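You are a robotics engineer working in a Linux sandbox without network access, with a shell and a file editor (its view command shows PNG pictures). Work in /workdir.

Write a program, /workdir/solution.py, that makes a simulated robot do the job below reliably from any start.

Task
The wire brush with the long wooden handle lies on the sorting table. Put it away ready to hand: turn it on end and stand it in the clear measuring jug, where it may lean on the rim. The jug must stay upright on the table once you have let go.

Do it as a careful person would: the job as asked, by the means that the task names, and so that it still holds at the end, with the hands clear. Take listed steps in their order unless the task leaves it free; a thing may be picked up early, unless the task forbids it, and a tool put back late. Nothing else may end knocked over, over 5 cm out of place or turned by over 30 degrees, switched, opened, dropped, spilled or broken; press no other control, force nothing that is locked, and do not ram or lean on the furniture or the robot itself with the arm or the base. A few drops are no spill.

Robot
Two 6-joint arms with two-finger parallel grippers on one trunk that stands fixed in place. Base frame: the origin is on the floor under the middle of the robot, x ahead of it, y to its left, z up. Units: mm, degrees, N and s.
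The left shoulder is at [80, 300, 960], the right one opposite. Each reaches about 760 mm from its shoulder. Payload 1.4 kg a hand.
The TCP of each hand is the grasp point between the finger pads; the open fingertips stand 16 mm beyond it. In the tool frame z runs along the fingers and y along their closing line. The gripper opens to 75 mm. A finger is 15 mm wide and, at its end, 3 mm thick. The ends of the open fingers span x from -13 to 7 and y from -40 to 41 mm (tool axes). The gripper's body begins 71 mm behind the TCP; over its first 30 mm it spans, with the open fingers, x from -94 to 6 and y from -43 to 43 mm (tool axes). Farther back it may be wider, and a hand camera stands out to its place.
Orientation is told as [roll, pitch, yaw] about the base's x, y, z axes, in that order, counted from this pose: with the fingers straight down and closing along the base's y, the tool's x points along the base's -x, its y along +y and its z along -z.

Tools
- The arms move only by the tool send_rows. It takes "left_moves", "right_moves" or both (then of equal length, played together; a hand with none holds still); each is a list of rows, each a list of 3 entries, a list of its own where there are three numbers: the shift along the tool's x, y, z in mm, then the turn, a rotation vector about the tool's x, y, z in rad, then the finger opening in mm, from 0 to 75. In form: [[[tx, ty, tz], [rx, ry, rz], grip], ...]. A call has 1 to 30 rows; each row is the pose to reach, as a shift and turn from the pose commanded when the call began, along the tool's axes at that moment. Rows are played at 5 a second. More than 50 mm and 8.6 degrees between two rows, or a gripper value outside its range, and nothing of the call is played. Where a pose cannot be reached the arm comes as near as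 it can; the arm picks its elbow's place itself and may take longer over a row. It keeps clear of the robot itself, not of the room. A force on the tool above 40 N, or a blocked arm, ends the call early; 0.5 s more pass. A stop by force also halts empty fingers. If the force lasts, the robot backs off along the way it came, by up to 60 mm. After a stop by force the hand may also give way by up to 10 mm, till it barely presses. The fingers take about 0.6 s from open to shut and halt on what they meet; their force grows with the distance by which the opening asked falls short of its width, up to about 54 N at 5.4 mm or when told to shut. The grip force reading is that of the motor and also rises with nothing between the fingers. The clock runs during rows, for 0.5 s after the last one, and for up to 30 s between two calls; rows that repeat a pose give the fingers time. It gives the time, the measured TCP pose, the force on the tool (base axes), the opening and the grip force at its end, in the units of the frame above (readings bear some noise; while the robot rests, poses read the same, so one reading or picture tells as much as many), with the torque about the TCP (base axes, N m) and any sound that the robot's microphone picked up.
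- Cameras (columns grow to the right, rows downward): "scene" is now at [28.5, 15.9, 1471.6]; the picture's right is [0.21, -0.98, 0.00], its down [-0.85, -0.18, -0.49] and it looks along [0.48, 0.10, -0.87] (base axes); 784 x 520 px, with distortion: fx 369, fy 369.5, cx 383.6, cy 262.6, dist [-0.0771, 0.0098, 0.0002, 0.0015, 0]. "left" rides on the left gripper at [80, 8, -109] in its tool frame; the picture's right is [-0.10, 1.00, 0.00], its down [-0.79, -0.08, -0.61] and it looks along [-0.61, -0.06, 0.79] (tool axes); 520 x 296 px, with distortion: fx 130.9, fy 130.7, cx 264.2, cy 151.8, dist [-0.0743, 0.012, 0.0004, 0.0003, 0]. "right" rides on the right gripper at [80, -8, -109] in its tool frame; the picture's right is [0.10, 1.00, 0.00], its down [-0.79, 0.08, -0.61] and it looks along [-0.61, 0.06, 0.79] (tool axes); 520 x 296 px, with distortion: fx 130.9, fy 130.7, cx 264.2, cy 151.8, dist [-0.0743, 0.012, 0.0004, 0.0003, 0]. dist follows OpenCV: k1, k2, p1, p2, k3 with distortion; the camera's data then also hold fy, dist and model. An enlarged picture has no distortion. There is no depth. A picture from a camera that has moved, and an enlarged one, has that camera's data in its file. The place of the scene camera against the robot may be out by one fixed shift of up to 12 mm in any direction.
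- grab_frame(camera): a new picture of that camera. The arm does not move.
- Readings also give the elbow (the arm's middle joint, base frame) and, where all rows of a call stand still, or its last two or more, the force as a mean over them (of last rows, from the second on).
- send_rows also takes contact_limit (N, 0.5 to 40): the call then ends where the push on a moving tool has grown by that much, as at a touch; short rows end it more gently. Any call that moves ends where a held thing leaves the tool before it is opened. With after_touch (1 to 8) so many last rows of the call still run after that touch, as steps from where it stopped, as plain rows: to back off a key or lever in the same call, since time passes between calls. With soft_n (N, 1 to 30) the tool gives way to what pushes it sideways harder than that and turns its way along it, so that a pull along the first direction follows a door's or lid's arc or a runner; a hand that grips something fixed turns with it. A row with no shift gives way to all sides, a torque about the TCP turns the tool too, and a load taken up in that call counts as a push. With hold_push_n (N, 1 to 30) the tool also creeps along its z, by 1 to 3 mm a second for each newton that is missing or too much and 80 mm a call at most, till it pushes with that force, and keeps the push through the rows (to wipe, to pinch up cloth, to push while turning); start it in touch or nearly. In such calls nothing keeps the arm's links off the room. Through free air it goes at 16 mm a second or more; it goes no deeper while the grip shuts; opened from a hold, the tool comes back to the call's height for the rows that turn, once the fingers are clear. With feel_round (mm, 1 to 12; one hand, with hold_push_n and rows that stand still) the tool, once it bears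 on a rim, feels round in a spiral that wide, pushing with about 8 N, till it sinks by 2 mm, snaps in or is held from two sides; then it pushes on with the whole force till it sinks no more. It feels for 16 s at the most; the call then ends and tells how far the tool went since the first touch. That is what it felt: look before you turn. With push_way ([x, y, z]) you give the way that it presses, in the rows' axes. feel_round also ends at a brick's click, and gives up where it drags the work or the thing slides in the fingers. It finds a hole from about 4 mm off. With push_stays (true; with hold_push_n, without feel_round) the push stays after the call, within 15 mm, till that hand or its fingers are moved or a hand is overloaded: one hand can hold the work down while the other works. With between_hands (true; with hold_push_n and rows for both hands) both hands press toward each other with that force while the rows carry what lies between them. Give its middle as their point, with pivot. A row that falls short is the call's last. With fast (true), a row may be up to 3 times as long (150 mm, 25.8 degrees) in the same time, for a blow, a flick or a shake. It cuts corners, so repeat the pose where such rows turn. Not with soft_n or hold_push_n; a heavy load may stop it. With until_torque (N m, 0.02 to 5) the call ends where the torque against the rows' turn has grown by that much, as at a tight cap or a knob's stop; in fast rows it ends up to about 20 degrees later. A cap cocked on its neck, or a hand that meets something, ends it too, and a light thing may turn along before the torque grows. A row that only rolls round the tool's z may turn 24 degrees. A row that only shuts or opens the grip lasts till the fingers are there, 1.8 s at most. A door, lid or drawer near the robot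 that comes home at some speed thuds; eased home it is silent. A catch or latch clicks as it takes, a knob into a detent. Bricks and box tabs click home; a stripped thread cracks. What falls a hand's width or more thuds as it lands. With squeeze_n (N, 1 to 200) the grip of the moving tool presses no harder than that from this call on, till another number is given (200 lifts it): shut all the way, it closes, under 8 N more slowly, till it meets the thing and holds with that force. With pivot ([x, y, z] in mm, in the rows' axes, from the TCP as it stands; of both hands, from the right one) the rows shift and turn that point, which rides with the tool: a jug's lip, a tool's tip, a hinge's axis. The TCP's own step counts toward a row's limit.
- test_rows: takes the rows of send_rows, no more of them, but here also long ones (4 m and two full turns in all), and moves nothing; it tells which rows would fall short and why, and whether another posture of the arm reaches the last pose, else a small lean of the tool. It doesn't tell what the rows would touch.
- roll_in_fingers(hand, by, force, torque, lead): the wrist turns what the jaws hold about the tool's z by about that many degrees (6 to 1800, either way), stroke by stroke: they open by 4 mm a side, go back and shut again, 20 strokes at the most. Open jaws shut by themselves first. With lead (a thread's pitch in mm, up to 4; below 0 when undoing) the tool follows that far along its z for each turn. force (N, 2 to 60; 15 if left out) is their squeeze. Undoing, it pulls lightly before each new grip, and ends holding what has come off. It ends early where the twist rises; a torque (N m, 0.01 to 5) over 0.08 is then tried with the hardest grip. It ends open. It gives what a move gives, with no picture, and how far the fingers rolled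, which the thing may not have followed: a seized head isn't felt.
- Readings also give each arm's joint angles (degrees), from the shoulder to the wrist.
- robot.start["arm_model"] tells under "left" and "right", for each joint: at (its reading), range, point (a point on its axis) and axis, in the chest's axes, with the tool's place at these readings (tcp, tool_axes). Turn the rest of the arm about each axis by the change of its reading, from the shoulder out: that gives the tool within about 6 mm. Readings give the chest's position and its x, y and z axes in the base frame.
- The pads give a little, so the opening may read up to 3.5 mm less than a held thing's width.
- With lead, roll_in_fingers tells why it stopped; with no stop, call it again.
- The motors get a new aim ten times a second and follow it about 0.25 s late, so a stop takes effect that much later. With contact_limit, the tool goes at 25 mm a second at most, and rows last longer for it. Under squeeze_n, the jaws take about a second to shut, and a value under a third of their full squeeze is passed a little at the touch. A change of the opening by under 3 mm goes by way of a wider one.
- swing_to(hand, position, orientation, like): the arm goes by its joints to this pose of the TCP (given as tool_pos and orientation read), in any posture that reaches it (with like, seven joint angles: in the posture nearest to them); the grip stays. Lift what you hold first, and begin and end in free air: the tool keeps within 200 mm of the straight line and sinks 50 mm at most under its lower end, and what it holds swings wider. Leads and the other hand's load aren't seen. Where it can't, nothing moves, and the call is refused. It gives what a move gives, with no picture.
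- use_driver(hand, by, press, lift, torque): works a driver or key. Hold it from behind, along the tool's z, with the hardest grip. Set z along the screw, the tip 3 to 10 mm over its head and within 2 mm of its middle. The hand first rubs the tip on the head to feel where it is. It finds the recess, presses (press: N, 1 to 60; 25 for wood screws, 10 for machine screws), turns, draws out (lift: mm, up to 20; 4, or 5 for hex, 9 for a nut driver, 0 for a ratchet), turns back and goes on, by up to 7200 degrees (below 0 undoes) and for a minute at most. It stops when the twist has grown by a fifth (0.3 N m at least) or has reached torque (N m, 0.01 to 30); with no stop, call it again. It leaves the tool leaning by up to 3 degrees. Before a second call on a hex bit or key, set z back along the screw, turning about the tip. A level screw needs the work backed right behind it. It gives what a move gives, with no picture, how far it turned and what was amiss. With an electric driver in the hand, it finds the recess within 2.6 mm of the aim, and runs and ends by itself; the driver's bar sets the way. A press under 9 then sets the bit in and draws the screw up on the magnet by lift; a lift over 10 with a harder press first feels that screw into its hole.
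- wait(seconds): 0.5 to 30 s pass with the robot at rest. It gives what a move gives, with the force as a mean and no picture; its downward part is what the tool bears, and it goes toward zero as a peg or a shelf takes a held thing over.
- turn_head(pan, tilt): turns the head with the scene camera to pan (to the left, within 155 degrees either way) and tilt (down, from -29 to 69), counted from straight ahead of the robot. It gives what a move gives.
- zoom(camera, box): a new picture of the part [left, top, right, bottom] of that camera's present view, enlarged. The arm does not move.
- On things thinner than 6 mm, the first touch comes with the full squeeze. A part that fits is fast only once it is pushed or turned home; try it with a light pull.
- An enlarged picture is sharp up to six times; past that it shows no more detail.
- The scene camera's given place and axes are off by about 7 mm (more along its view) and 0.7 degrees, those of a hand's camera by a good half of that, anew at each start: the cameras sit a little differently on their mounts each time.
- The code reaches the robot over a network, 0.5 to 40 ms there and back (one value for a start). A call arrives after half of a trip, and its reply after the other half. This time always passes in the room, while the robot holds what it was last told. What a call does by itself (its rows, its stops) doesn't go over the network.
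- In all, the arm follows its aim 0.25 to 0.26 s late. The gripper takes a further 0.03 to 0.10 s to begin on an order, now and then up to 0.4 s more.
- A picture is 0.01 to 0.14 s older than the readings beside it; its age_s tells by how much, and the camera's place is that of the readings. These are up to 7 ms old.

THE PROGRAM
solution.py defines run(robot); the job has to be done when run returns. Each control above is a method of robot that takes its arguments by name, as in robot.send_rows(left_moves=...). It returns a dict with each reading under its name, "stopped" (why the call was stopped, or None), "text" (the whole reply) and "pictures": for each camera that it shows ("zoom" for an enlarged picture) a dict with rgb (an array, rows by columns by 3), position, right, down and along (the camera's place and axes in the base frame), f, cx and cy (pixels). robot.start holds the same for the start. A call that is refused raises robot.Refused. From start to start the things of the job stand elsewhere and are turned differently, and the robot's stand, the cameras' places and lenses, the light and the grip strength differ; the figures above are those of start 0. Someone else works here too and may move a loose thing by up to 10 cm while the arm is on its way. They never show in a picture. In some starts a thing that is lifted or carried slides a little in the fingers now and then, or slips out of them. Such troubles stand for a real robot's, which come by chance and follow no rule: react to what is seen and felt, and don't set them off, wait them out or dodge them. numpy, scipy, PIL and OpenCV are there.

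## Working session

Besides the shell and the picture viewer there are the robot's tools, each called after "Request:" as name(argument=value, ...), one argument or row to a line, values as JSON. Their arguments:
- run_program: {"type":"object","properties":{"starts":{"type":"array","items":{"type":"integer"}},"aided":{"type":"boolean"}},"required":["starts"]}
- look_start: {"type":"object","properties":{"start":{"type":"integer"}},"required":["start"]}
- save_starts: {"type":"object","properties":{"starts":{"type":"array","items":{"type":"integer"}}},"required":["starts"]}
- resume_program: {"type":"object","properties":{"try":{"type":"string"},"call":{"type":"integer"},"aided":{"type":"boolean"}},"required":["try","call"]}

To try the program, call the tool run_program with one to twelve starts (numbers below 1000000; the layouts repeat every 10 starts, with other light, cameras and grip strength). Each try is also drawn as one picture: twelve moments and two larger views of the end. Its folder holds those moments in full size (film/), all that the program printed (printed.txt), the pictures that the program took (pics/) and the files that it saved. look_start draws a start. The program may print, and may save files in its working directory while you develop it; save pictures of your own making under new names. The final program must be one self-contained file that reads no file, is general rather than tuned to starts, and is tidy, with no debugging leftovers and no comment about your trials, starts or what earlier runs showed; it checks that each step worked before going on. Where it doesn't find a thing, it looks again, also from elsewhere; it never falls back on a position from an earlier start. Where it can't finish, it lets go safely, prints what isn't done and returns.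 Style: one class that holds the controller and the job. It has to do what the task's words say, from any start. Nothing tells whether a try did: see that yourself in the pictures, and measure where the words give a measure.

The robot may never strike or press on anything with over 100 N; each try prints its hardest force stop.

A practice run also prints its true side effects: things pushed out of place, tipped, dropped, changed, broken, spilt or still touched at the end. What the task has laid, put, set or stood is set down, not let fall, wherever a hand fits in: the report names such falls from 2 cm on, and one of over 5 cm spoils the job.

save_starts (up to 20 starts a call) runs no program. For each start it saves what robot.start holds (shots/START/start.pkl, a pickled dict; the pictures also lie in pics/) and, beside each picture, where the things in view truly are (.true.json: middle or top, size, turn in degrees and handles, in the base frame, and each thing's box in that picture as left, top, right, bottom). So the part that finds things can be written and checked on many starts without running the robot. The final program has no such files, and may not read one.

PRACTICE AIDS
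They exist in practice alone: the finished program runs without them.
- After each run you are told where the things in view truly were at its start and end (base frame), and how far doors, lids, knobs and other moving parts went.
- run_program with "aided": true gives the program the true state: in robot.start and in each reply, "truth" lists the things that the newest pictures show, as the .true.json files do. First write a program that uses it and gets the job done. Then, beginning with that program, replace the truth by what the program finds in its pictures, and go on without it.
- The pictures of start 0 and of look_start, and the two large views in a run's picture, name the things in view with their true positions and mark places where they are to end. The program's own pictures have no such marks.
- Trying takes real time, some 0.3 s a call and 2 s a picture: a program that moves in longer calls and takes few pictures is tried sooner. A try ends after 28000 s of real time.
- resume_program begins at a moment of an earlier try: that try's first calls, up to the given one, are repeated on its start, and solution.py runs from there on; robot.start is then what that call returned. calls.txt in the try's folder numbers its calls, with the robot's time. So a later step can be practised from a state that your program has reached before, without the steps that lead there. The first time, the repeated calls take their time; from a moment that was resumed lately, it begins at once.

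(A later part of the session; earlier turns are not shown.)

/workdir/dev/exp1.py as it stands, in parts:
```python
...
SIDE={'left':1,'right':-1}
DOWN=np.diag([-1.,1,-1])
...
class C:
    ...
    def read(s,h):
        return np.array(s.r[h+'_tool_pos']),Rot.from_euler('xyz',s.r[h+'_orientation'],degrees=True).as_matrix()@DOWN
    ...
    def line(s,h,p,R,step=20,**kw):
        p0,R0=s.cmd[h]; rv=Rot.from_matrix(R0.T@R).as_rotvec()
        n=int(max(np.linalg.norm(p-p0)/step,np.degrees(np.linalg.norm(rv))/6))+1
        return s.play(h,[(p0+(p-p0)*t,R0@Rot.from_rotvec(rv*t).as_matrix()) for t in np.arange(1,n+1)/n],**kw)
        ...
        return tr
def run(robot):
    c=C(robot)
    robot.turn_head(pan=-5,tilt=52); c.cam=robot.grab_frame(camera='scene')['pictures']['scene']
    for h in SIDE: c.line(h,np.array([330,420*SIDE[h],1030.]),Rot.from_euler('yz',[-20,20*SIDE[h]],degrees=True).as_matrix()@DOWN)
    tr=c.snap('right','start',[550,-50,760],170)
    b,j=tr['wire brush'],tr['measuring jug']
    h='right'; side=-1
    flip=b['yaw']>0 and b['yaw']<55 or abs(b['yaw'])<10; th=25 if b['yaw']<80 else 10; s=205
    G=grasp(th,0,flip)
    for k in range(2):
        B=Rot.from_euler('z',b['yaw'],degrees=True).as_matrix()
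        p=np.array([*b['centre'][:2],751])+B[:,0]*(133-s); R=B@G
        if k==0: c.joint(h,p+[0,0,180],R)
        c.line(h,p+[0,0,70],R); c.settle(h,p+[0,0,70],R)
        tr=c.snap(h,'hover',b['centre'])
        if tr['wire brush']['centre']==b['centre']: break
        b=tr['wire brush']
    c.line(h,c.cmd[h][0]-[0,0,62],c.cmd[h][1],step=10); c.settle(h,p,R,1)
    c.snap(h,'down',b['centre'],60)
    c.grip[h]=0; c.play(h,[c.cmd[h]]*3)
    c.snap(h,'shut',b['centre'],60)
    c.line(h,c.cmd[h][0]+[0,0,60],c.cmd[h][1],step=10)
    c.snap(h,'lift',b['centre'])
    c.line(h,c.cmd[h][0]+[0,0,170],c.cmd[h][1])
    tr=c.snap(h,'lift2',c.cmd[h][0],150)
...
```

Request:
run_program(
  starts=[3,1,8],
  aided=true,
)

```text
start 3: the program ran to its end; ended at 48 s after 52 calls; force stops 0; side effects: none; picture: runs/003_start3/film.png
truly, at the start (base frame, mm): wire brush middle [471.0, -171.0, 740.0], turned -41.0 degrees; measuring jug middle [348.0, 105.0, 792.0], turned 114.0 degrees; buckle middle [419.0, 486.0, 745.0], turned 72.0 degrees; buckle middle [348.0, 491.0, 744.0], turned -90.0 degrees; buckle middle [376.0, 525.0, 754.0], turned -46.0 degrees; buckle middle [499.0, 494.0, 739.0], turned 106.0 degrees; buckle middle [458.0, 524.0, 745.0], turned 98.0 degrees; buckle middle [313.0, 525.0, 751.0], turned -37.0 degrees; buckle middle [421.0, 553.0, 752.0], turned 17.0 degrees; buckle middle [527.0, 528.0, 745.0], turned 173.0 degrees; buckle middle [477.0, 570.0, 746.0], turned 158.0 degrees; buckle middle [284.0, 566.0, 762.0], turned 111.0 degrees; buckle middle [401.0, 609.0, 769.0], turned -75.0 degrees; buckle middle [458.0, 598.0, 755.0], turned -111.0 degrees; buckle middle [348.0, 613.0, 775.0], turned 80.0 degrees; buckle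 middle [512.0, 595.0, 745.0], turned 17.0 degrees
truly, at the end (base frame, mm): wire brush middle [286.0, 94.0, 854.0], turned 55.0 degrees; measuring jug middle [310.0, 136.0, 792.0], turned 106.0 degrees; buckle middle [348.0, 491.0, 744.0], turned -90.0 degrees; buckle middle [313.0, 525.0, 751.0], turned -37.0 degrees; buckle middle [376.0, 525.0, 754.0], turned -46.0 degrees; buckle middle [419.0, 486.0, 745.0], turned 72.0 degrees; buckle middle [284.0, 566.0, 762.0], turned 111.0 degrees; buckle middle [348.0, 613.0, 775.0], turned 80.0 degrees; buckle middle [421.0, 553.0, 752.0], turned 17.0 degrees; buckle middle [252.0, 531.0, 740.0], turned -49.0 degrees; buckle middle [291.0, 620.0, 773.0], turned 43.0 degrees; buckle middle [351.0, 583.0, 746.0], turned 57.0 degrees; buckle middle [458.0, 524.0, 745.0], turned 98.0 degrees; buckle middle [401.0, 609.0, 769.0], turned -75.0 degrees; buckle middle [251.0, 604.0, 757.0], turned 17.0 degrees; buckle middle [311.0, 661.0, 784.0], turned 6.0 degrees
3, 0.12, -0.08] ([304.0, 111.0, 870.0], [735.0, 1005.0])
cmd [319.9  87.9 935.3] read [316.1  85.1 930.5] [0.8, 1.3, 2.4] [-0.13, 0.11, -0.02] ([305.0, 112.0, 863.0], [728.0, 998.0])
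bottom t 43.5 tcp [316.1  85.1 930.5] F [0.8, 1.3, 2.4] T [-0.13, 0.11, -0.02] gap 21.8 52.8 q [47.5, 11.4, 0.0, 128.4, -22.7, 60.8, -15.3]
    brush [305.0, 112.0, 863.0] 47.0 95 [728.0, 998.0] in tool: c [51.9 16.9 49.2] h [-7.8 18.9  0.7]
    jug [310.0, 136.0, 792.0]
open t 45.1 tcp [316.9  86.2 932.8] F [-1.3, 0.0, 1.0] T [-0.07, 0.09, -0.06] gap 59.8 0.1 q [47.4, 11.4, 0.0, 128.4, -23.3, 60.4, -15.4]
    brush [287.0, 107.0, 855.0] 38.0 92 [721.0, 988.0] in tool: c [64.9 34.9 44.1] h [ 5.1 36.4 -4.7]
    jug [310.0, 136.0, 792.0]
away t 47.9 tcp [ 307.    16.2 1003.6] F [-0.1, 1.4, -1.2] T [0.08, 0.01, -0.07] gap 59.8 0.1 q [39.4, -8.7, 0.0, 131.1, -4.9, 53.4, -19.5]
    brush [286.0, 94.0, 854.0] 55.0 96 [720.0, 987.0] in tool: c [110.5  39.4 122.9] h [55.5 36.8 69.2]
    jug [310.0, 136.0, 792.0]

start 1: the program ran to its end; ended at 46 s after 52 calls; force stops 0; side effects: none; picture: runs/003_start1/film.png
truly, at the start (base frame, mm): wire brush middle [555.0, -162.0, 740.0], turned 51.0 degrees; measuring jug middle [442.0, -48.0, 792.0], turned -36.0 degrees; buckle middle [419.0, 421.0, 744.0], turned -90.0 degrees; buckle middle [383.0, 454.0, 751.0], turned -37.0 degrees; buckle middle [490.0, 415.0, 745.0], turned 72.0 degrees; buckle middle [447.0, 454.0, 754.0], turned -46.0 degrees; buckle middle [323.0, 460.0, 740.0], turned -49.0 degrees; buckle middle [355.0, 495.0, 762.0], turned 111.0 degrees; buckle middle [492.0, 482.0, 752.0], turned 17.0 degrees; buckle middle [529.0, 453.0, 745.0], turned 98.0 degrees; buckle middle [422.0, 512.0, 746.0], turned 57.0 degrees; buckle middle [570.0, 423.0, 739.0], turned 106.0 degrees; buckle middle [419.0, 542.0, 775.0], turned 80.0 degrees; buckle middle [322.0, 534.0, 757.0],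 turned 17.0 degrees; buckle middle [362.0, 549.0, 773.0], turned 43.0 degrees; buckle middle [472.0, 538.0, 769.0], turned -75.0 degrees
truly, at the end (base frame, mm): wire brush middle [427.0, -30.0, 856.0], turned -76.0 degrees; measuring jug middle [438.0, -47.0, 792.0], turned -36.0 degrees; buckle middle [355.0, 495.0, 762.0], turned 111.0 degrees; buckle middle [383.0, 454.0, 751.0], turned -37.0 degrees; buckle middle [362.0, 549.0, 773.0], turned 43.0 degrees; buckle middle [323.0, 460.0, 740.0], turned -49.0 degrees; buckle middle [322.0, 534.0, 757.0], turned 17.0 degrees; buckle middle [419.0, 542.0, 775.0], turned 80.0 degrees; buckle middle [419.0, 421.0, 744.0], turned -90.0 degrees; buckle middle [382.0, 590.0, 784.0], turned 6.0 degrees; buckle middle [447.0, 454.0, 754.0], turned -46.0 degrees; buckle middle [322.0, 578.0, 767.0], turned -32.0 degrees; buckle middle [332.0, 620.0, 791.0], turned -129.0 degrees; buckle middle [422.0, 512.0, 746.0], turned 57.0 degrees; buckle middle [401.0, 553.0, 750.0], turned 126.0 degrees; buckle middle [472.0, 538.0, 769.0], turned -75.0 degrees
] ([434.0, -40.0, 861.0], [728.0, 995.0])
cmd [428.9 -38.5 936. ] read [429.6 -39.3 934.7] [0.1, -0.4, 1.2] [-0.22, 0.01, -0.04] ([434.0, -40.0, 857.0], [723.0, 991.0])
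bottom t 41.8 tcp [429.6 -39.3 934.7] F [0.1, -0.4, 1.2] T [-0.22, 0.01, -0.04] gap 20.2 56.1 q [13.2, 38.3, 0.0, 96.4, 37.3, 25.0, 96.9]
    brush [434.0, -40.0, 857.0] 162.0 91 [723.0, 991.0] in tool: c [-71.3   1.8  31.2] h [ -8.2   7.7 -13.1]
    jug [438.0, -47.0, 792.0]
open t 43.4 tcp [429.2 -39.3 933.4] F [3.2, -1.2, 1.2] T [-0.15, -0.02, 0.0] gap 60.2 0.0 q [13.2, 38.3, 0.0, 97.2, 36.1, 24.5, 97.4]
    brush [421.0, -34.0, 856.0] -22.0 88 [722.0, 990.0] in tool: c [-67.6  -9.5  37.8] h [ -1.6 -11.1  -3.4]
    jug [438.0, -47.0, 792.0]
away t 46.2 tcp [ 439.2 -109.1 1011. ] F [-6.6, 1.7, -0.6] T [0.02, -0.01, -0.03] gap 60.2 0.2 q [3.3, 38.3, 0.0, 79.2, 77.2, 23.9, 71.9]
    brush [427.0, -30.0, 856.0] -76.0 87 [722.0, 990.0] in tool: c [-111.4   -2.7  134.3] h [-43.8   0.3  96.6]
    jug [438.0, -47.0, 792.0]

start 8: the program ran to its end; ended at 53 s after 54 calls; force stops 0; side effects: jug was pushed out of place; picture: runs/003_start8/film.png
truly, at the start (base frame, mm): wire brush middle [536.0, -183.0, 740.0], turned 92.0 degrees; measuring jug middle [525.0, 168.0, 792.0], turned -142.0 degrees
truly, at the end (base frame, mm): wire brush middle [495.0, 254.0, 853.0], turned -28.0 degrees; measuring jug middle [523.0, 228.0, 792.0], turned -128.0 degrees
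0.1, 0.03, -0.01] ([525.0, 238.0, 870.0], [736.0, 1004.0])
cmd [ 508.8  239.  1003.7] read [506.1 236.6 951.7] [0.6, 0.5, 0.2] [-0.1, 0.02, 0.01] ([524.0, 238.0, 864.0], [731.0, 998.0])
bottom t 48.5 tcp [506.1 236.6 951.7] F [0.6, 0.5, 0.2] T [-0.1, 0.02, 0.01] gap 21.1 54.0 q [50.3, 52.9, 0.0, 71.3, -25.6, 90.0, -0.6]
    brush [524.0, 238.0, 864.0] -27.0 91 [731.0, 998.0] in tool: c [ 84.9 -11.9  25.6] h [11.9 -8.6  0.5]
    jug [523.0, 228.0, 792.0]
open t 50.0 tcp [507.5 238.7 959. ] F [1.7, 1.8, 0.6] T [-0.1, 0.04, -0.03] gap 60.0 0.0 q [50.3, 52.9, 0.0, 71.3, -27.5, 90.0, -0.6]
    brush [517.0, 246.0, 856.0] -39.0 89 [722.0, 990.0] in tool: c [100.9  -1.5  23.7] h [27.8  6.6  2.3]
    jug [523.0, 228.0, 792.0]
away t 52.6 tcp [457.7 178.3 997.6] F [4.1, 4.9, -0.5] T [-0.07, 0.01, 0.03] gap 60.0 0.0 q [50.3, 32.6, 0.0, 96.9, -32.0, 90.0, -0.6]
    brush [495.0, 254.0, 853.0] -28.0 90 [722.0, 984.0] in tool: c [132.5  21.1 100.2] h [63.1 39.8 73.6]
    jug [523.0, 228.0, 792.0]
```

```bash
cd /workdir; for s in 3 1 8; do echo == $s; grep -v '^$' runs/003_start$s/printed.txt | sed '/^bottom/,$d' | grep -v '^cmd' | cut -c1-260; done
```

```text
== 3
start t 6.5 tcp [ 331.2 -421.1 1026.7] F [4.5, -1.3, 1.5] T [-0.02, 0.14, 0.03] gap 75.1 0.0 q [-24.0, -2.0, 0.0, 95.6, 67.1, 89.0, -3.8]
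    brush [471.0, -171.0, 740.0] -41.0 0 [720.0, 760.0] in tool: c [ 51.5 284.3 284.3] h [113.9 311.6 248.5]
    jug [348.0, 105.0, 792.0]
  off [0.5 3.  4.8] [ 0.7 -0.2 -0.1]
  off [ 0.1 -0.1 -2.1] [-0.1  0.2  0.1]
  off [-0.7 -0.7 -2.8] [-0.1  0.3  0.2]
hover t 16.2 tcp [ 416.  -124.5  818.2] F [0.1, 1.2, 0.7] T [0.0, 0.04, 0.0] gap 75.1 0.0 q [42.2, 33.7, 0.0, 108.0, 35.4, 114.7, -97.6]
    brush [471.0, -171.0, 740.0] -41.0 0 [720.0, 760.0] in tool: c [ 32.6  -1.1 101.2] h [-30.8  -1.7  57.6]
    jug [348.0, 105.0, 792.0]
  off [0.2 1.1 9.7] [0.1 0.  0. ]
  off [0.2 0.7 0.3] [-0.1 -0.2  0.1]
down t 18.9 tcp [ 416.9 -123.1  751.3] F [0.2, 0.5, 1.3] T [-0.02, 0.07, 0.04] gap 75.1 0.1 q [42.4, 44.0, 0.0, 109.6, 23.2, 115.0, -97.4]
    brush [471.0, -171.0, 740.0] -41.0 0 [720.0, 760.0] in tool: c [60.6  0.8 41. ] h [-2.5  0.3 -3.1]
    jug [348.0, 105.0, 792.0]
shut t 20.5 tcp [ 416.3 -124.4  749.9] F [0.1, 0.5, 1.0] T [0.01, 0.09, -0.03] gap 21.8 52.6 q [42.3, 44.0, 0.0, 110.2, 22.5, 115.0, -97.5]
    brush [471.0, -171.0, 740.0] -41.0 0 [720.0, 760.0] in tool: c [60.8 -0.6 39.6] h [-2.3 -1.1 -4.5]
    jug [348.0, 105.0, 792.0]
lift t 22.5 tcp [ 408.9 -130.7  796.5] F [0.2, 0.1, -3.7] T [0.03, 0.01, 0.01] gap 21.8 52.7 q [42.2, 36.1, 0.0, 110.0, 32.8, 114.6, -97.6]
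    brush [463.0, -178.0, 785.0] -41.0 2 [763.0, 807.0] in tool: c [60.6 -0.1 40.3] h [-3.1 -0.8 -4.2]
    jug [348.0, 105.0, 792.0]
lift2 t 24.8 tcp [ 413.  -130.1  964.5] F [-1.2, -1.1, -5.5] T [0.08, 0.03, 0.03] gap 21.8 53.3 q [41.8, 21.3, 0.0, 90.3, 67.3, 114.5, -98.0]
    brush [466.0, -174.0, 952.0] -41.0 2 [930.0, 974.0] in tool: c [57.5 -2.  39.8] h [-5.7 -1.9 -4.3]
    jug [348.0, 105.0, 792.0]
  off [ -0.7  -3.4 -18.5] [-2.8  2.5 -0.8]
  off [-0.4  1.4 -2.6] [-0.1  0.2  0.4]
  off [-0.3  0.4  2.1] [ 0.3 -0.1  0.1]
above t 31.9 tcp [ 351.1   79.8 1107.1] F [2.2, 1.5, -1.2] T [-0.06, 0.07, 0.05] gap 21.8 52.9 q [42.9, 6.8, 0.0, 89.9, 23.3, 56.7, -17.7]
    brush [340.0, 107.0, 1037.0] 45.0 94 [903.0, 1172.0] in tool: c [53.3 15.7 51.9] h [-7.  18.4  3.5]
    jug [310.0, 136.0, 792.0]
tip [346.5 116.1 905.8] jug [313.9 122.5]
above2 t 32.9 tcp [ 319.    88.4 1113.3] F [4.5, 3.1, 2.4] T [-0.07, 0.05, 0.04] gap 21.8 52.9 q [47.4, 2.8, 0.0, 93.6, 21.6, 60.4, -15.5]
    brush [307.0, 117.0, 1045.0] 47.0 95 [910.0, 1179.0] in tool: c [51.5 17.5 51.7] h [-8.1 19.3  3.5]
    jug [310.0, 136.0, 792.0]
in t 36.0 tcp [316.3  84.7 969.6] F [-0.3, 0.6, 1.2] T [-0.12, 0.06, -0.01] gap 21.8 53.3 q [47.5, 6.6, 0.0, 123.5, -12.9, 60.7, -15.3]
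    brush [304.0, 112.0, 902.0] 47.0 95 [767.0, 1036.0] in tool: c [51.8 18.  49.6] h [-7.8 20.1  0.9]
    jug [310.0, 136.0, 792.0]
== 1
start t 6.4 tcp [ 329.4 -420.9 1026.1] F [-0.4, 0.8, -1.8] T [-0.05, -0.02, -0.03] gap 74.9 0.0 q [-24.2, -2.5, 0.0, 96.3, 66.8, 88.8, -4.2]
    brush [555.0, -162.0, 740.0] 51.0 0 [720.0, 760.0] in tool: c [-22.5 321.1 310.1] h [ -3.  249.3 289.7]
    jug [442.0, -48.0, 792.0]
  off [ 2.1 -1.3  6.5] [-0.1 -0.7 -0.4]
  off [-1.4 -0.5 -2.9] [-0.2  0.5  0.1]
  off [ 0.  -0.8 -2.2] [ 0.1  0.3 -0.2]
hover t 14.0 tcp [ 509.7 -218.8  818.8] F [6.3, 0.4, 0.5] T [-0.04, 0.08, -0.02] gap 74.9 0.1 q [7.6, 38.4, 0.0, 90.9, 32.2, 73.0, -40.5]
    brush [555.0, -162.0, 740.0] 51.0 0 [720.0, 760.0] in tool: c [-32.7   0.4 102.1] h [30.8  0.4 58.2]
    jug [442.0, -48.0, 792.0]
  off [ 2.4  1.  10.2] [ 0.3 -0.3  0.1]
  off [-0.9  0.6  0.1] [-0.  -0.3 -0. ]
down t 16.8 tcp [ 508.8 -217.4  751.1] F [-2.6, -0.3, 2.8] T [0.03, 0.09, 0.0] gap 74.9 0.1 q [7.8, 45.7, 0.0, 95.7, 19.5, 73.3, -40.3]
    brush [555.0, -162.0, 740.0] 51.0 0 [720.0, 760.0] in tool: c [-60.5  -1.   40.8] h [ 2.7 -0.9 -3.4]
    jug [442.0, -48.0, 792.0]
shut t 18.4 tcp [ 508.  -217.5  749.6] F [-1.3, -0.2, 1.6] T [0.05, 0.04, 0.01] gap 20.2 56.2 q [7.8, 46.0, 0.0, 95.6, 19.8, 73.2, -40.5]
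    brush [555.0, -162.0, 740.0] 51.0 0 [720.0, 760.0] in tool: c [-61.9  -1.7  39.3] h [ 1.6 -1.4 -4.5]
    jug [442.0, -48.0, 792.0]
lift t 20.4 tcp [ 497.3 -219.3  791.2] F [0.1, -0.3, -3.9] T [-0.04, 0.02, 0.03] gap 20.2 56.2 q [7.8, 40.8, 0.0, 93.3, 30.1, 73.2, -40.5]
    brush [544.0, -163.0, 778.0] 51.0 3 [753.0, 804.0] in tool: c [-62.2  -1.3  40.6] h [ 1.  -1.4 -3.5]
    jug [442.0, -48.0, 792.0]
lift2 t 22.8 tcp [ 502.6 -218.7  966.3] F [-0.6, -0.2, -2.9] T [-0.05, 0.01, 0.03] gap 20.2 56.0 q [7.8, 32.3, 0.0, 66.0, 65.0, 73.3, -40.5]
    brush [550.0, -163.0, 954.0] 51.0 2 [930.0, 978.0] in tool: c [-62.2  -2.1  40.3] h [ 1.6 -1.5 -3.7]
    jug [442.0, -48.0, 792.0]
  off [  3.3  -2.3 -13.9] [-1.8  0.4 -0.4]
  off [-0.2  1.2 -3.8] [-0.1  0.7 -0.1]
  off [-0.5  0.7  5.6] [ 0.1 -0.3  0.1]
above t 30.1 tcp [ 432.4  -51.9 1110.6] F [-0.7, 0.6, -2.4] T [-0.07, -0.05, -0.03] gap 20.2 56.2 q [11.5, 30.9, 0.0, 66.4, 79.6, 25.0, 93.1]
    brush [436.0, -52.0, 1033.0] 174.0 91 [899.0, 1166.0] in tool: c [-70.7   3.1  32.1] h [ -8.6   8.1 -12.3]
    jug [438.0, -47.0, 792.0]
tip [427.7 -51.7 901.8] jug [426.7 -38.8]
above2 t 30.9 tcp [ 433.7  -39.2 1109.7] F [9.4, -0.4, 1.8] T [-0.04, 0.0, -0.01] gap 20.2 55.5 q [13.1, 30.7, 0.0, 67.1, 75.6, 25.1, 97.0]
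    brush [436.0, -40.0, 1030.0] 175.0 91 [896.0, 1164.0] in tool: c [-72.8   1.8  32.5] h [ -9.9   7.7 -12.4]
    jug [438.0, -47.0, 792.0]
in t 34.1 tcp [429.7 -39.2 973.7] F [0.6, -1.0, 0.2] T [-0.05, -0.05, 0.01] gap 20.2 56.1 q [13.2, 34.2, 0.0, 93.3, 44.3, 25.1, 96.9]
    brush [435.0, -40.0, 896.0] 161.0 91 [762.0, 1029.0] in tool: c [-71.4   2.4  31.1] h [ -9.2   7.6 -12.7]
    jug [438.0, -47.0, 792.0]
== 8
start t 6.4 tcp [ 329.9 -420.6 1026.2] F [-0.7, 0.7, -2.5] T [-0.03, -0.07, -0.04] gap 75.0 0.1 q [-24.2, -2.4, 0.0, 96.2, 66.9, 88.8, -3.8]
    brush [536.0, -183.0, 740.0] 92.0 0 [720.0, 760.0] in tool: c [-10.  294.7 306.4] h [-41.7 224.4 303.9]
    jug [525.0, 168.0, 792.0]
  off [ 1.2 -2.6  3.3] [-0.6 -0.5  0.2]
  off [0.5 0.2 1.6] [ 0.1 -0.3 -0.1]
  off [-1.   0.6 -1.3] [ 0.3  0.1 -0.1]
hover t 17.0 tcp [ 537.5 -254.4  819.7] F [-6.2, 0.2, 1.4] T [-0.09, -0.03, -0.02] gap 75.0 0.0 q [-3.3, 55.4, 0.0, 62.1, 63.5, 79.8, 84.7]
    brush [536.0, -183.0, 740.0] 92.0 0 [720.0, 760.0] in tool: c [56.   1.  91.2] h [-16.5   1.5  64.8]
    jug [525.0, 168.0, 792.0]
  off [0.7 0.3 9.5] [ 0.3 -0.1 -0. ]
  off [-0.6  0.6  0. ] [ 0.3  0.3 -0. ]
down t 19.7 tcp [ 537.9 -254.4  751. ] F [-4.0, -0.4, 2.2] T [0.05, 0.06, 0.03] gap 75.0 0.1 q [-3.2, 62.1, 0.0, 65.8, 53.4, 79.8, 84.7]
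    brush [536.0, -183.0, 740.0] 92.0 0 [720.0, 760.0] in tool: c [68.3  0.6 23.6] h [-4.2  0.9 -2.8]
    jug [525.0, 168.0, 792.0]
shut t 21.4 tcp [ 538.1 -254.6  749.2] F [0.7, -0.5, 1.6] T [0.0, 0.03, 0.06] gap 21.1 54.0 q [-3.3, 62.3, 0.0, 65.8, 53.2, 79.8, 84.7]
    brush [533.0, -183.0, 740.0] 93.0 0 [720.0, 760.0] in tool: c [68.9 -2.6 21.9] h [-3.6 -1.3 -4.5]
    jug [525.0, 168.0, 792.0]
lift t 23.4 tcp [ 531.5 -255.2  790.9] F [1.3, -1.2, -3.3] T [-0.07, -0.06, 0.0] gap 21.1 53.8 q [-3.2, 58.5, 0.0, 63.0, 61.7, 80.3, 84.7]
    brush [527.0, -184.0, 780.0] 93.0 2 [759.0, 801.0] in tool: c [68.3 -1.5 23.2] h [-4.4  0.2 -2.9]
    jug [525.0, 168.0, 792.0]
lift2 t 25.4 tcp [ 542.5 -256.3  931. ] F [-2.4, 0.5, -1.6] T [-0.08, -0.17, 0.04] gap 21.1 53.5 q [-3.3, 53.9, 0.0, 39.3, 86.3, 80.5, 84.7]
    brush [539.0, -186.0, 920.0] 93.0 2 [897.0, 942.0] in tool: c [67.6 -1.3 22.4] h [-4.2  0.4 -3.7]
    jug [525.0, 168.0, 792.0]
  off [  0.8  -2.9 -73.7] [-2.8  2.7 -0.8]
  off [ 2.   1.9 -1. ] [ 0.4 -0.5  0.4]
  off [-1.1  1.2  6. ] [ 0.6 -0.9  0.1]
above t 36.7 tcp [ 526.6  167.9 1111. ] F [6.8, 4.8, 0.6] T [-0.03, 0.0, 0.01] gap 21.1 54.0 q [43.6, 37.3, 0.0, 61.5, 0.3, 83.6, -1.3]
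    brush [543.0, 171.0, 1024.0] -31.0 90 [890.0, 1157.0] in tool: c [ 84.  -10.2  26.3] h [10.9 -7.2  1.4]
    jug [523.0, 228.0, 792.0]
tip [547.6 167.6 891. ] jug [531.6 239. ]
above2 t 38.1 tcp [ 507.6  235.9 1122.3] F [-7.5, -10.0, -6.3] T [0.04, -0.06, 0.06] gap 21.1 54.0 q [50.1, 51.6, 0.0, 34.2, 12.6, 89.7, -0.7]
    brush [526.0, 240.0, 1035.0] -23.0 91 [901.0, 1169.0] in tool: c [ 84.3 -10.6  27.6] h [11.1 -7.3  2.7]
    jug [523.0, 228.0, 792.0]
in t 41.1 tcp [506.2 237.5 995.3] F [1.0, 0.5, 2.3] T [-0.1, 0.1, 0.05] gap 21.1 53.6 q [50.3, 49.7, 0.0, 67.2, -18.7, 90.0, -0.6]
    brush [525.0, 239.0, 908.0] -21.0 91 [775.0, 1042.0] in tool: c [ 84.6 -12.6  25.6] h [11.5 -9.9  0.2]
    jug [523.0, 228.0, 792.0]
```

View /workdir/runs/003_start3/film.png

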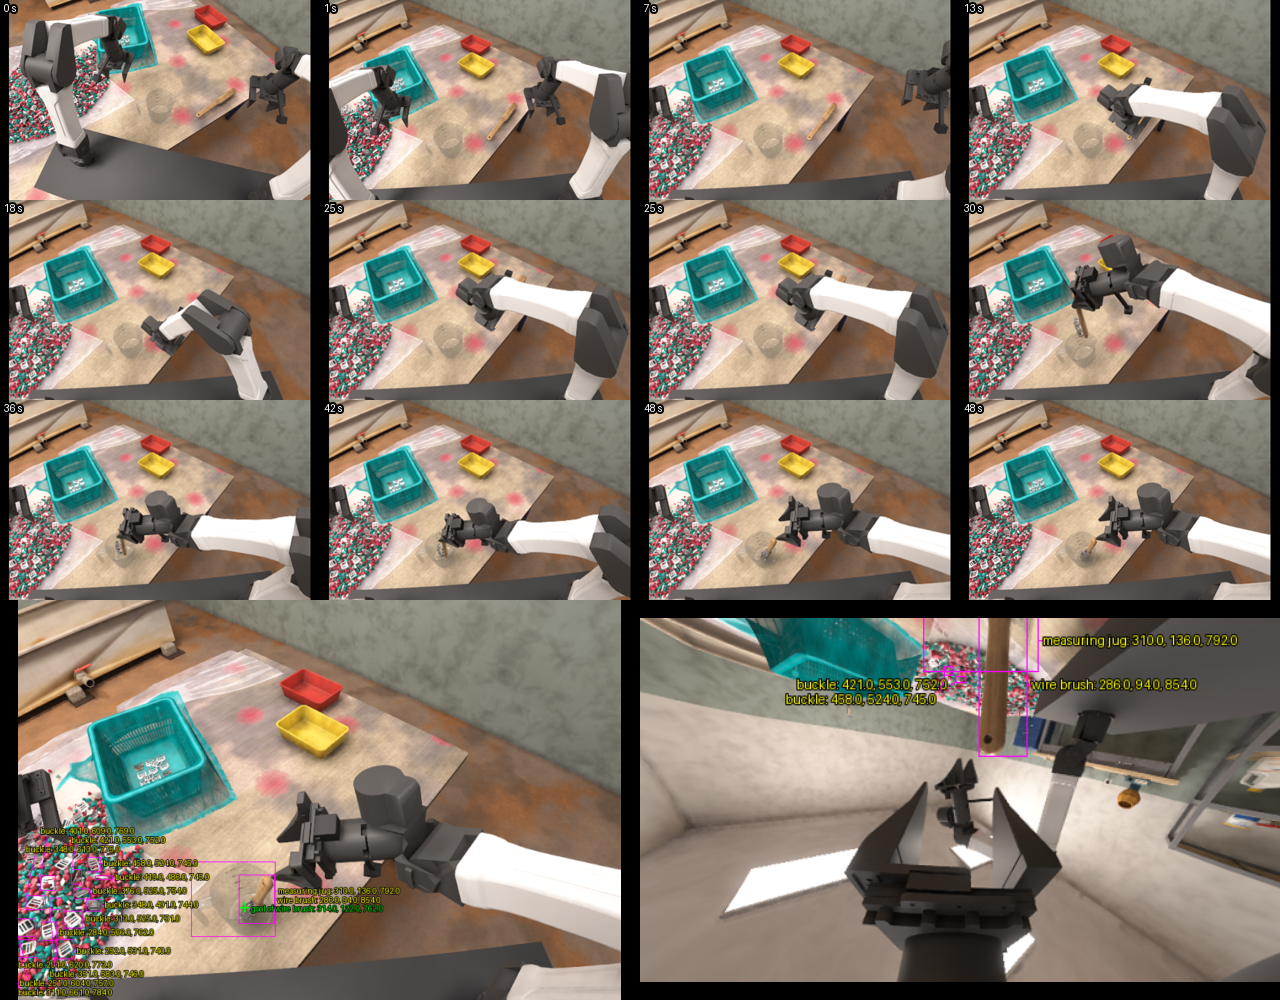

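```bash
cd /workdir; cat > dev/v1.py <<'E'
import pickle,numpy as np,cv2
from PIL import Image
rows=[]
for s in (3,1,8):
    L={e['tag']:e for e in pickle.load(open(f'runs/003_start{s}/log.pkl','rb'))}
    rows.append(np.hstack([L[t]['hcam']['rgb'][:,70:450] for t in('hover','down','lift2','above2')]))
Image.fromarray(np.vstack(rows)).save('dev/v.png')
rows=[]
for s in (3,1,8):
    L={e['tag']:e for e in pickle.load(open(f'runs/003_start{s}/log.pkl','rb'))}
    rows.append(np.hstack([cv2.resize(L[t]['zoom']['rgb'],(522,346),interpolation=cv2.INTER_AREA) for t in('down','above2','away')]))
Image.fromarray(np.vstack(rows)).save('dev/v2.png')
E
python3 dev/v1.py
```

```text
(no output)
```

View /workdir/dev/v.png

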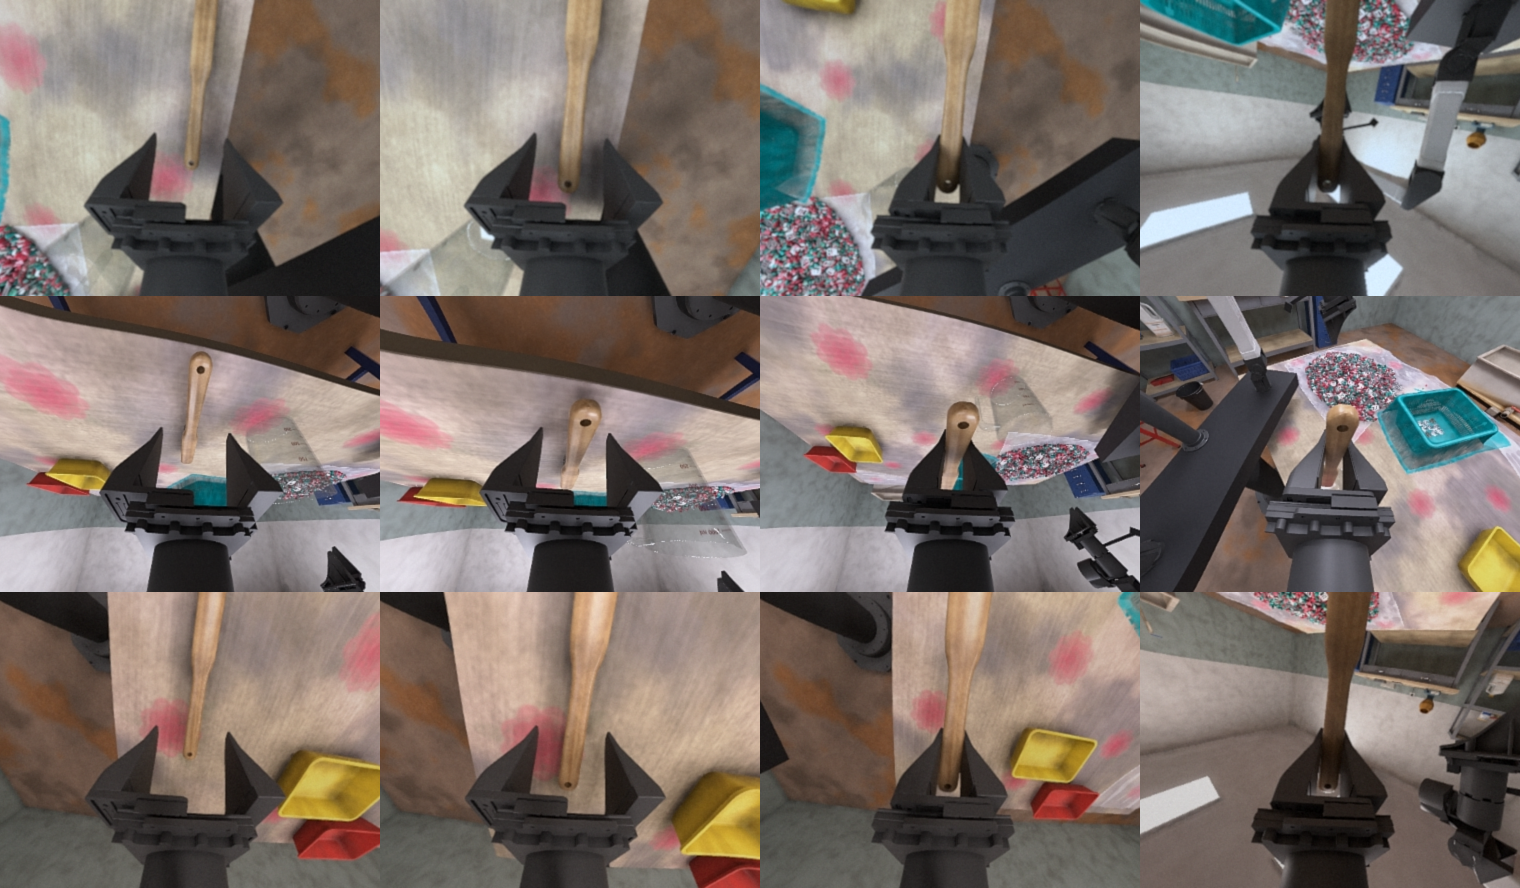

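View /workdir/dev/v2.png

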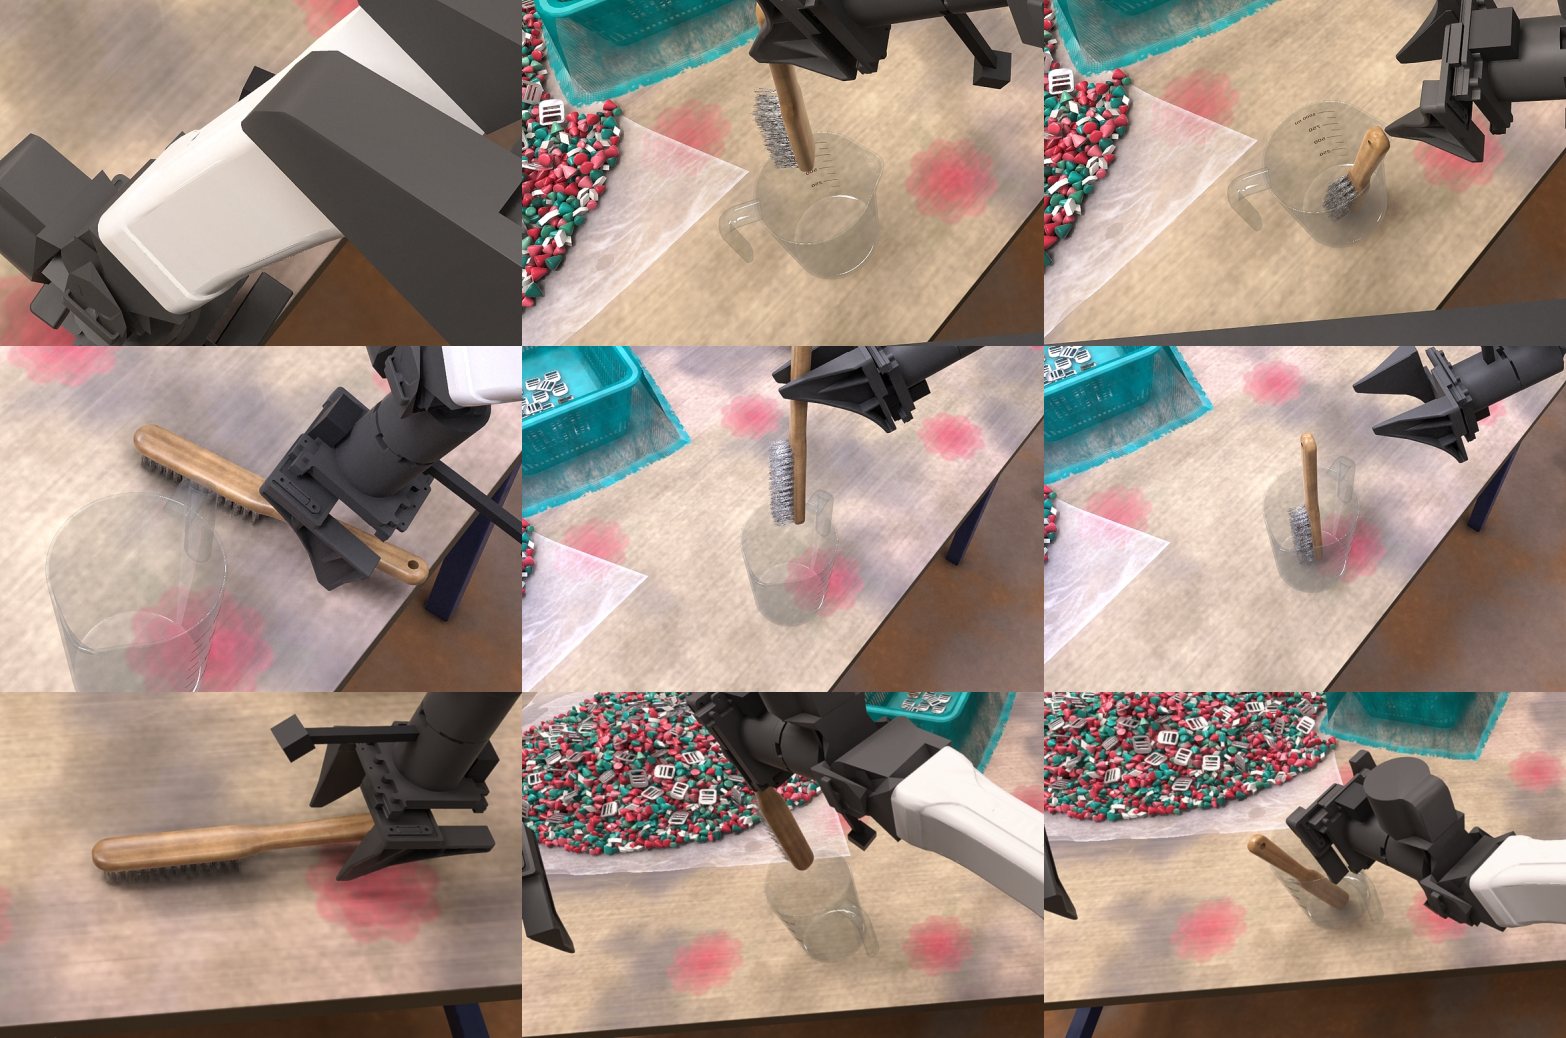

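```bash
cd /workdir
python3 - <<'E'
s=open('/workdir/dev/exp1.py').read()
s=s[:s.index('def run(robot)')]+'''
def run(robot):
    c=C(robot); out={}
    for h in SIDE: c.line(h,np.array([290,480*SIDE[h],1030.]),Rot.from_euler('yz',[-20,38*SIDE[h]],degrees=True).as_matrix()@DOWN,step=30)
    robot.turn_head(pan=-3,tilt=53); g=robot.grab_frame(camera='scene'); cam=g['pictures']['scene']
    out['scene']=cam; tr={t['name']:t for t in g['truth'] if t['name']!='buckle'}; out['truth']=tr
    def z(pt,mm):
        d=np.array(pt)-cam['position']; half=mm*cam['f']/(d@cam['along'])
        u=cam['cx']+cam['f']*d@cam['right']/(d@cam['along']); v=cam['cy']+cam['f']*d@cam['down']/(d@cam['along'])
        return robot.zoom(camera='scene',box=[int(u-half*1.5),int(v-half),int(u+half*1.5),int(v+half)])['pictures']['zoom']
    out['wide']=z([510,-40,750],330)
    out['jug']=z(tr['measuring jug']['centre'],140)
    out['brush']=z(tr['wire brush']['centre'],160)
    pickle.dump(out,open('survey.pkl','wb'))
    c.line('left',np.array([400,300,1150.]),Rot.from_euler('yz',[-100,0],degrees=True).as_matrix()@DOWN,step=30)
    robot.turn_head(pan=-60,tilt=30)
'''
open('/workdir/dev/exp2.py','w').write(s); open('/workdir/solution.py','w').write(s)
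E
```

```text
(no output)
```

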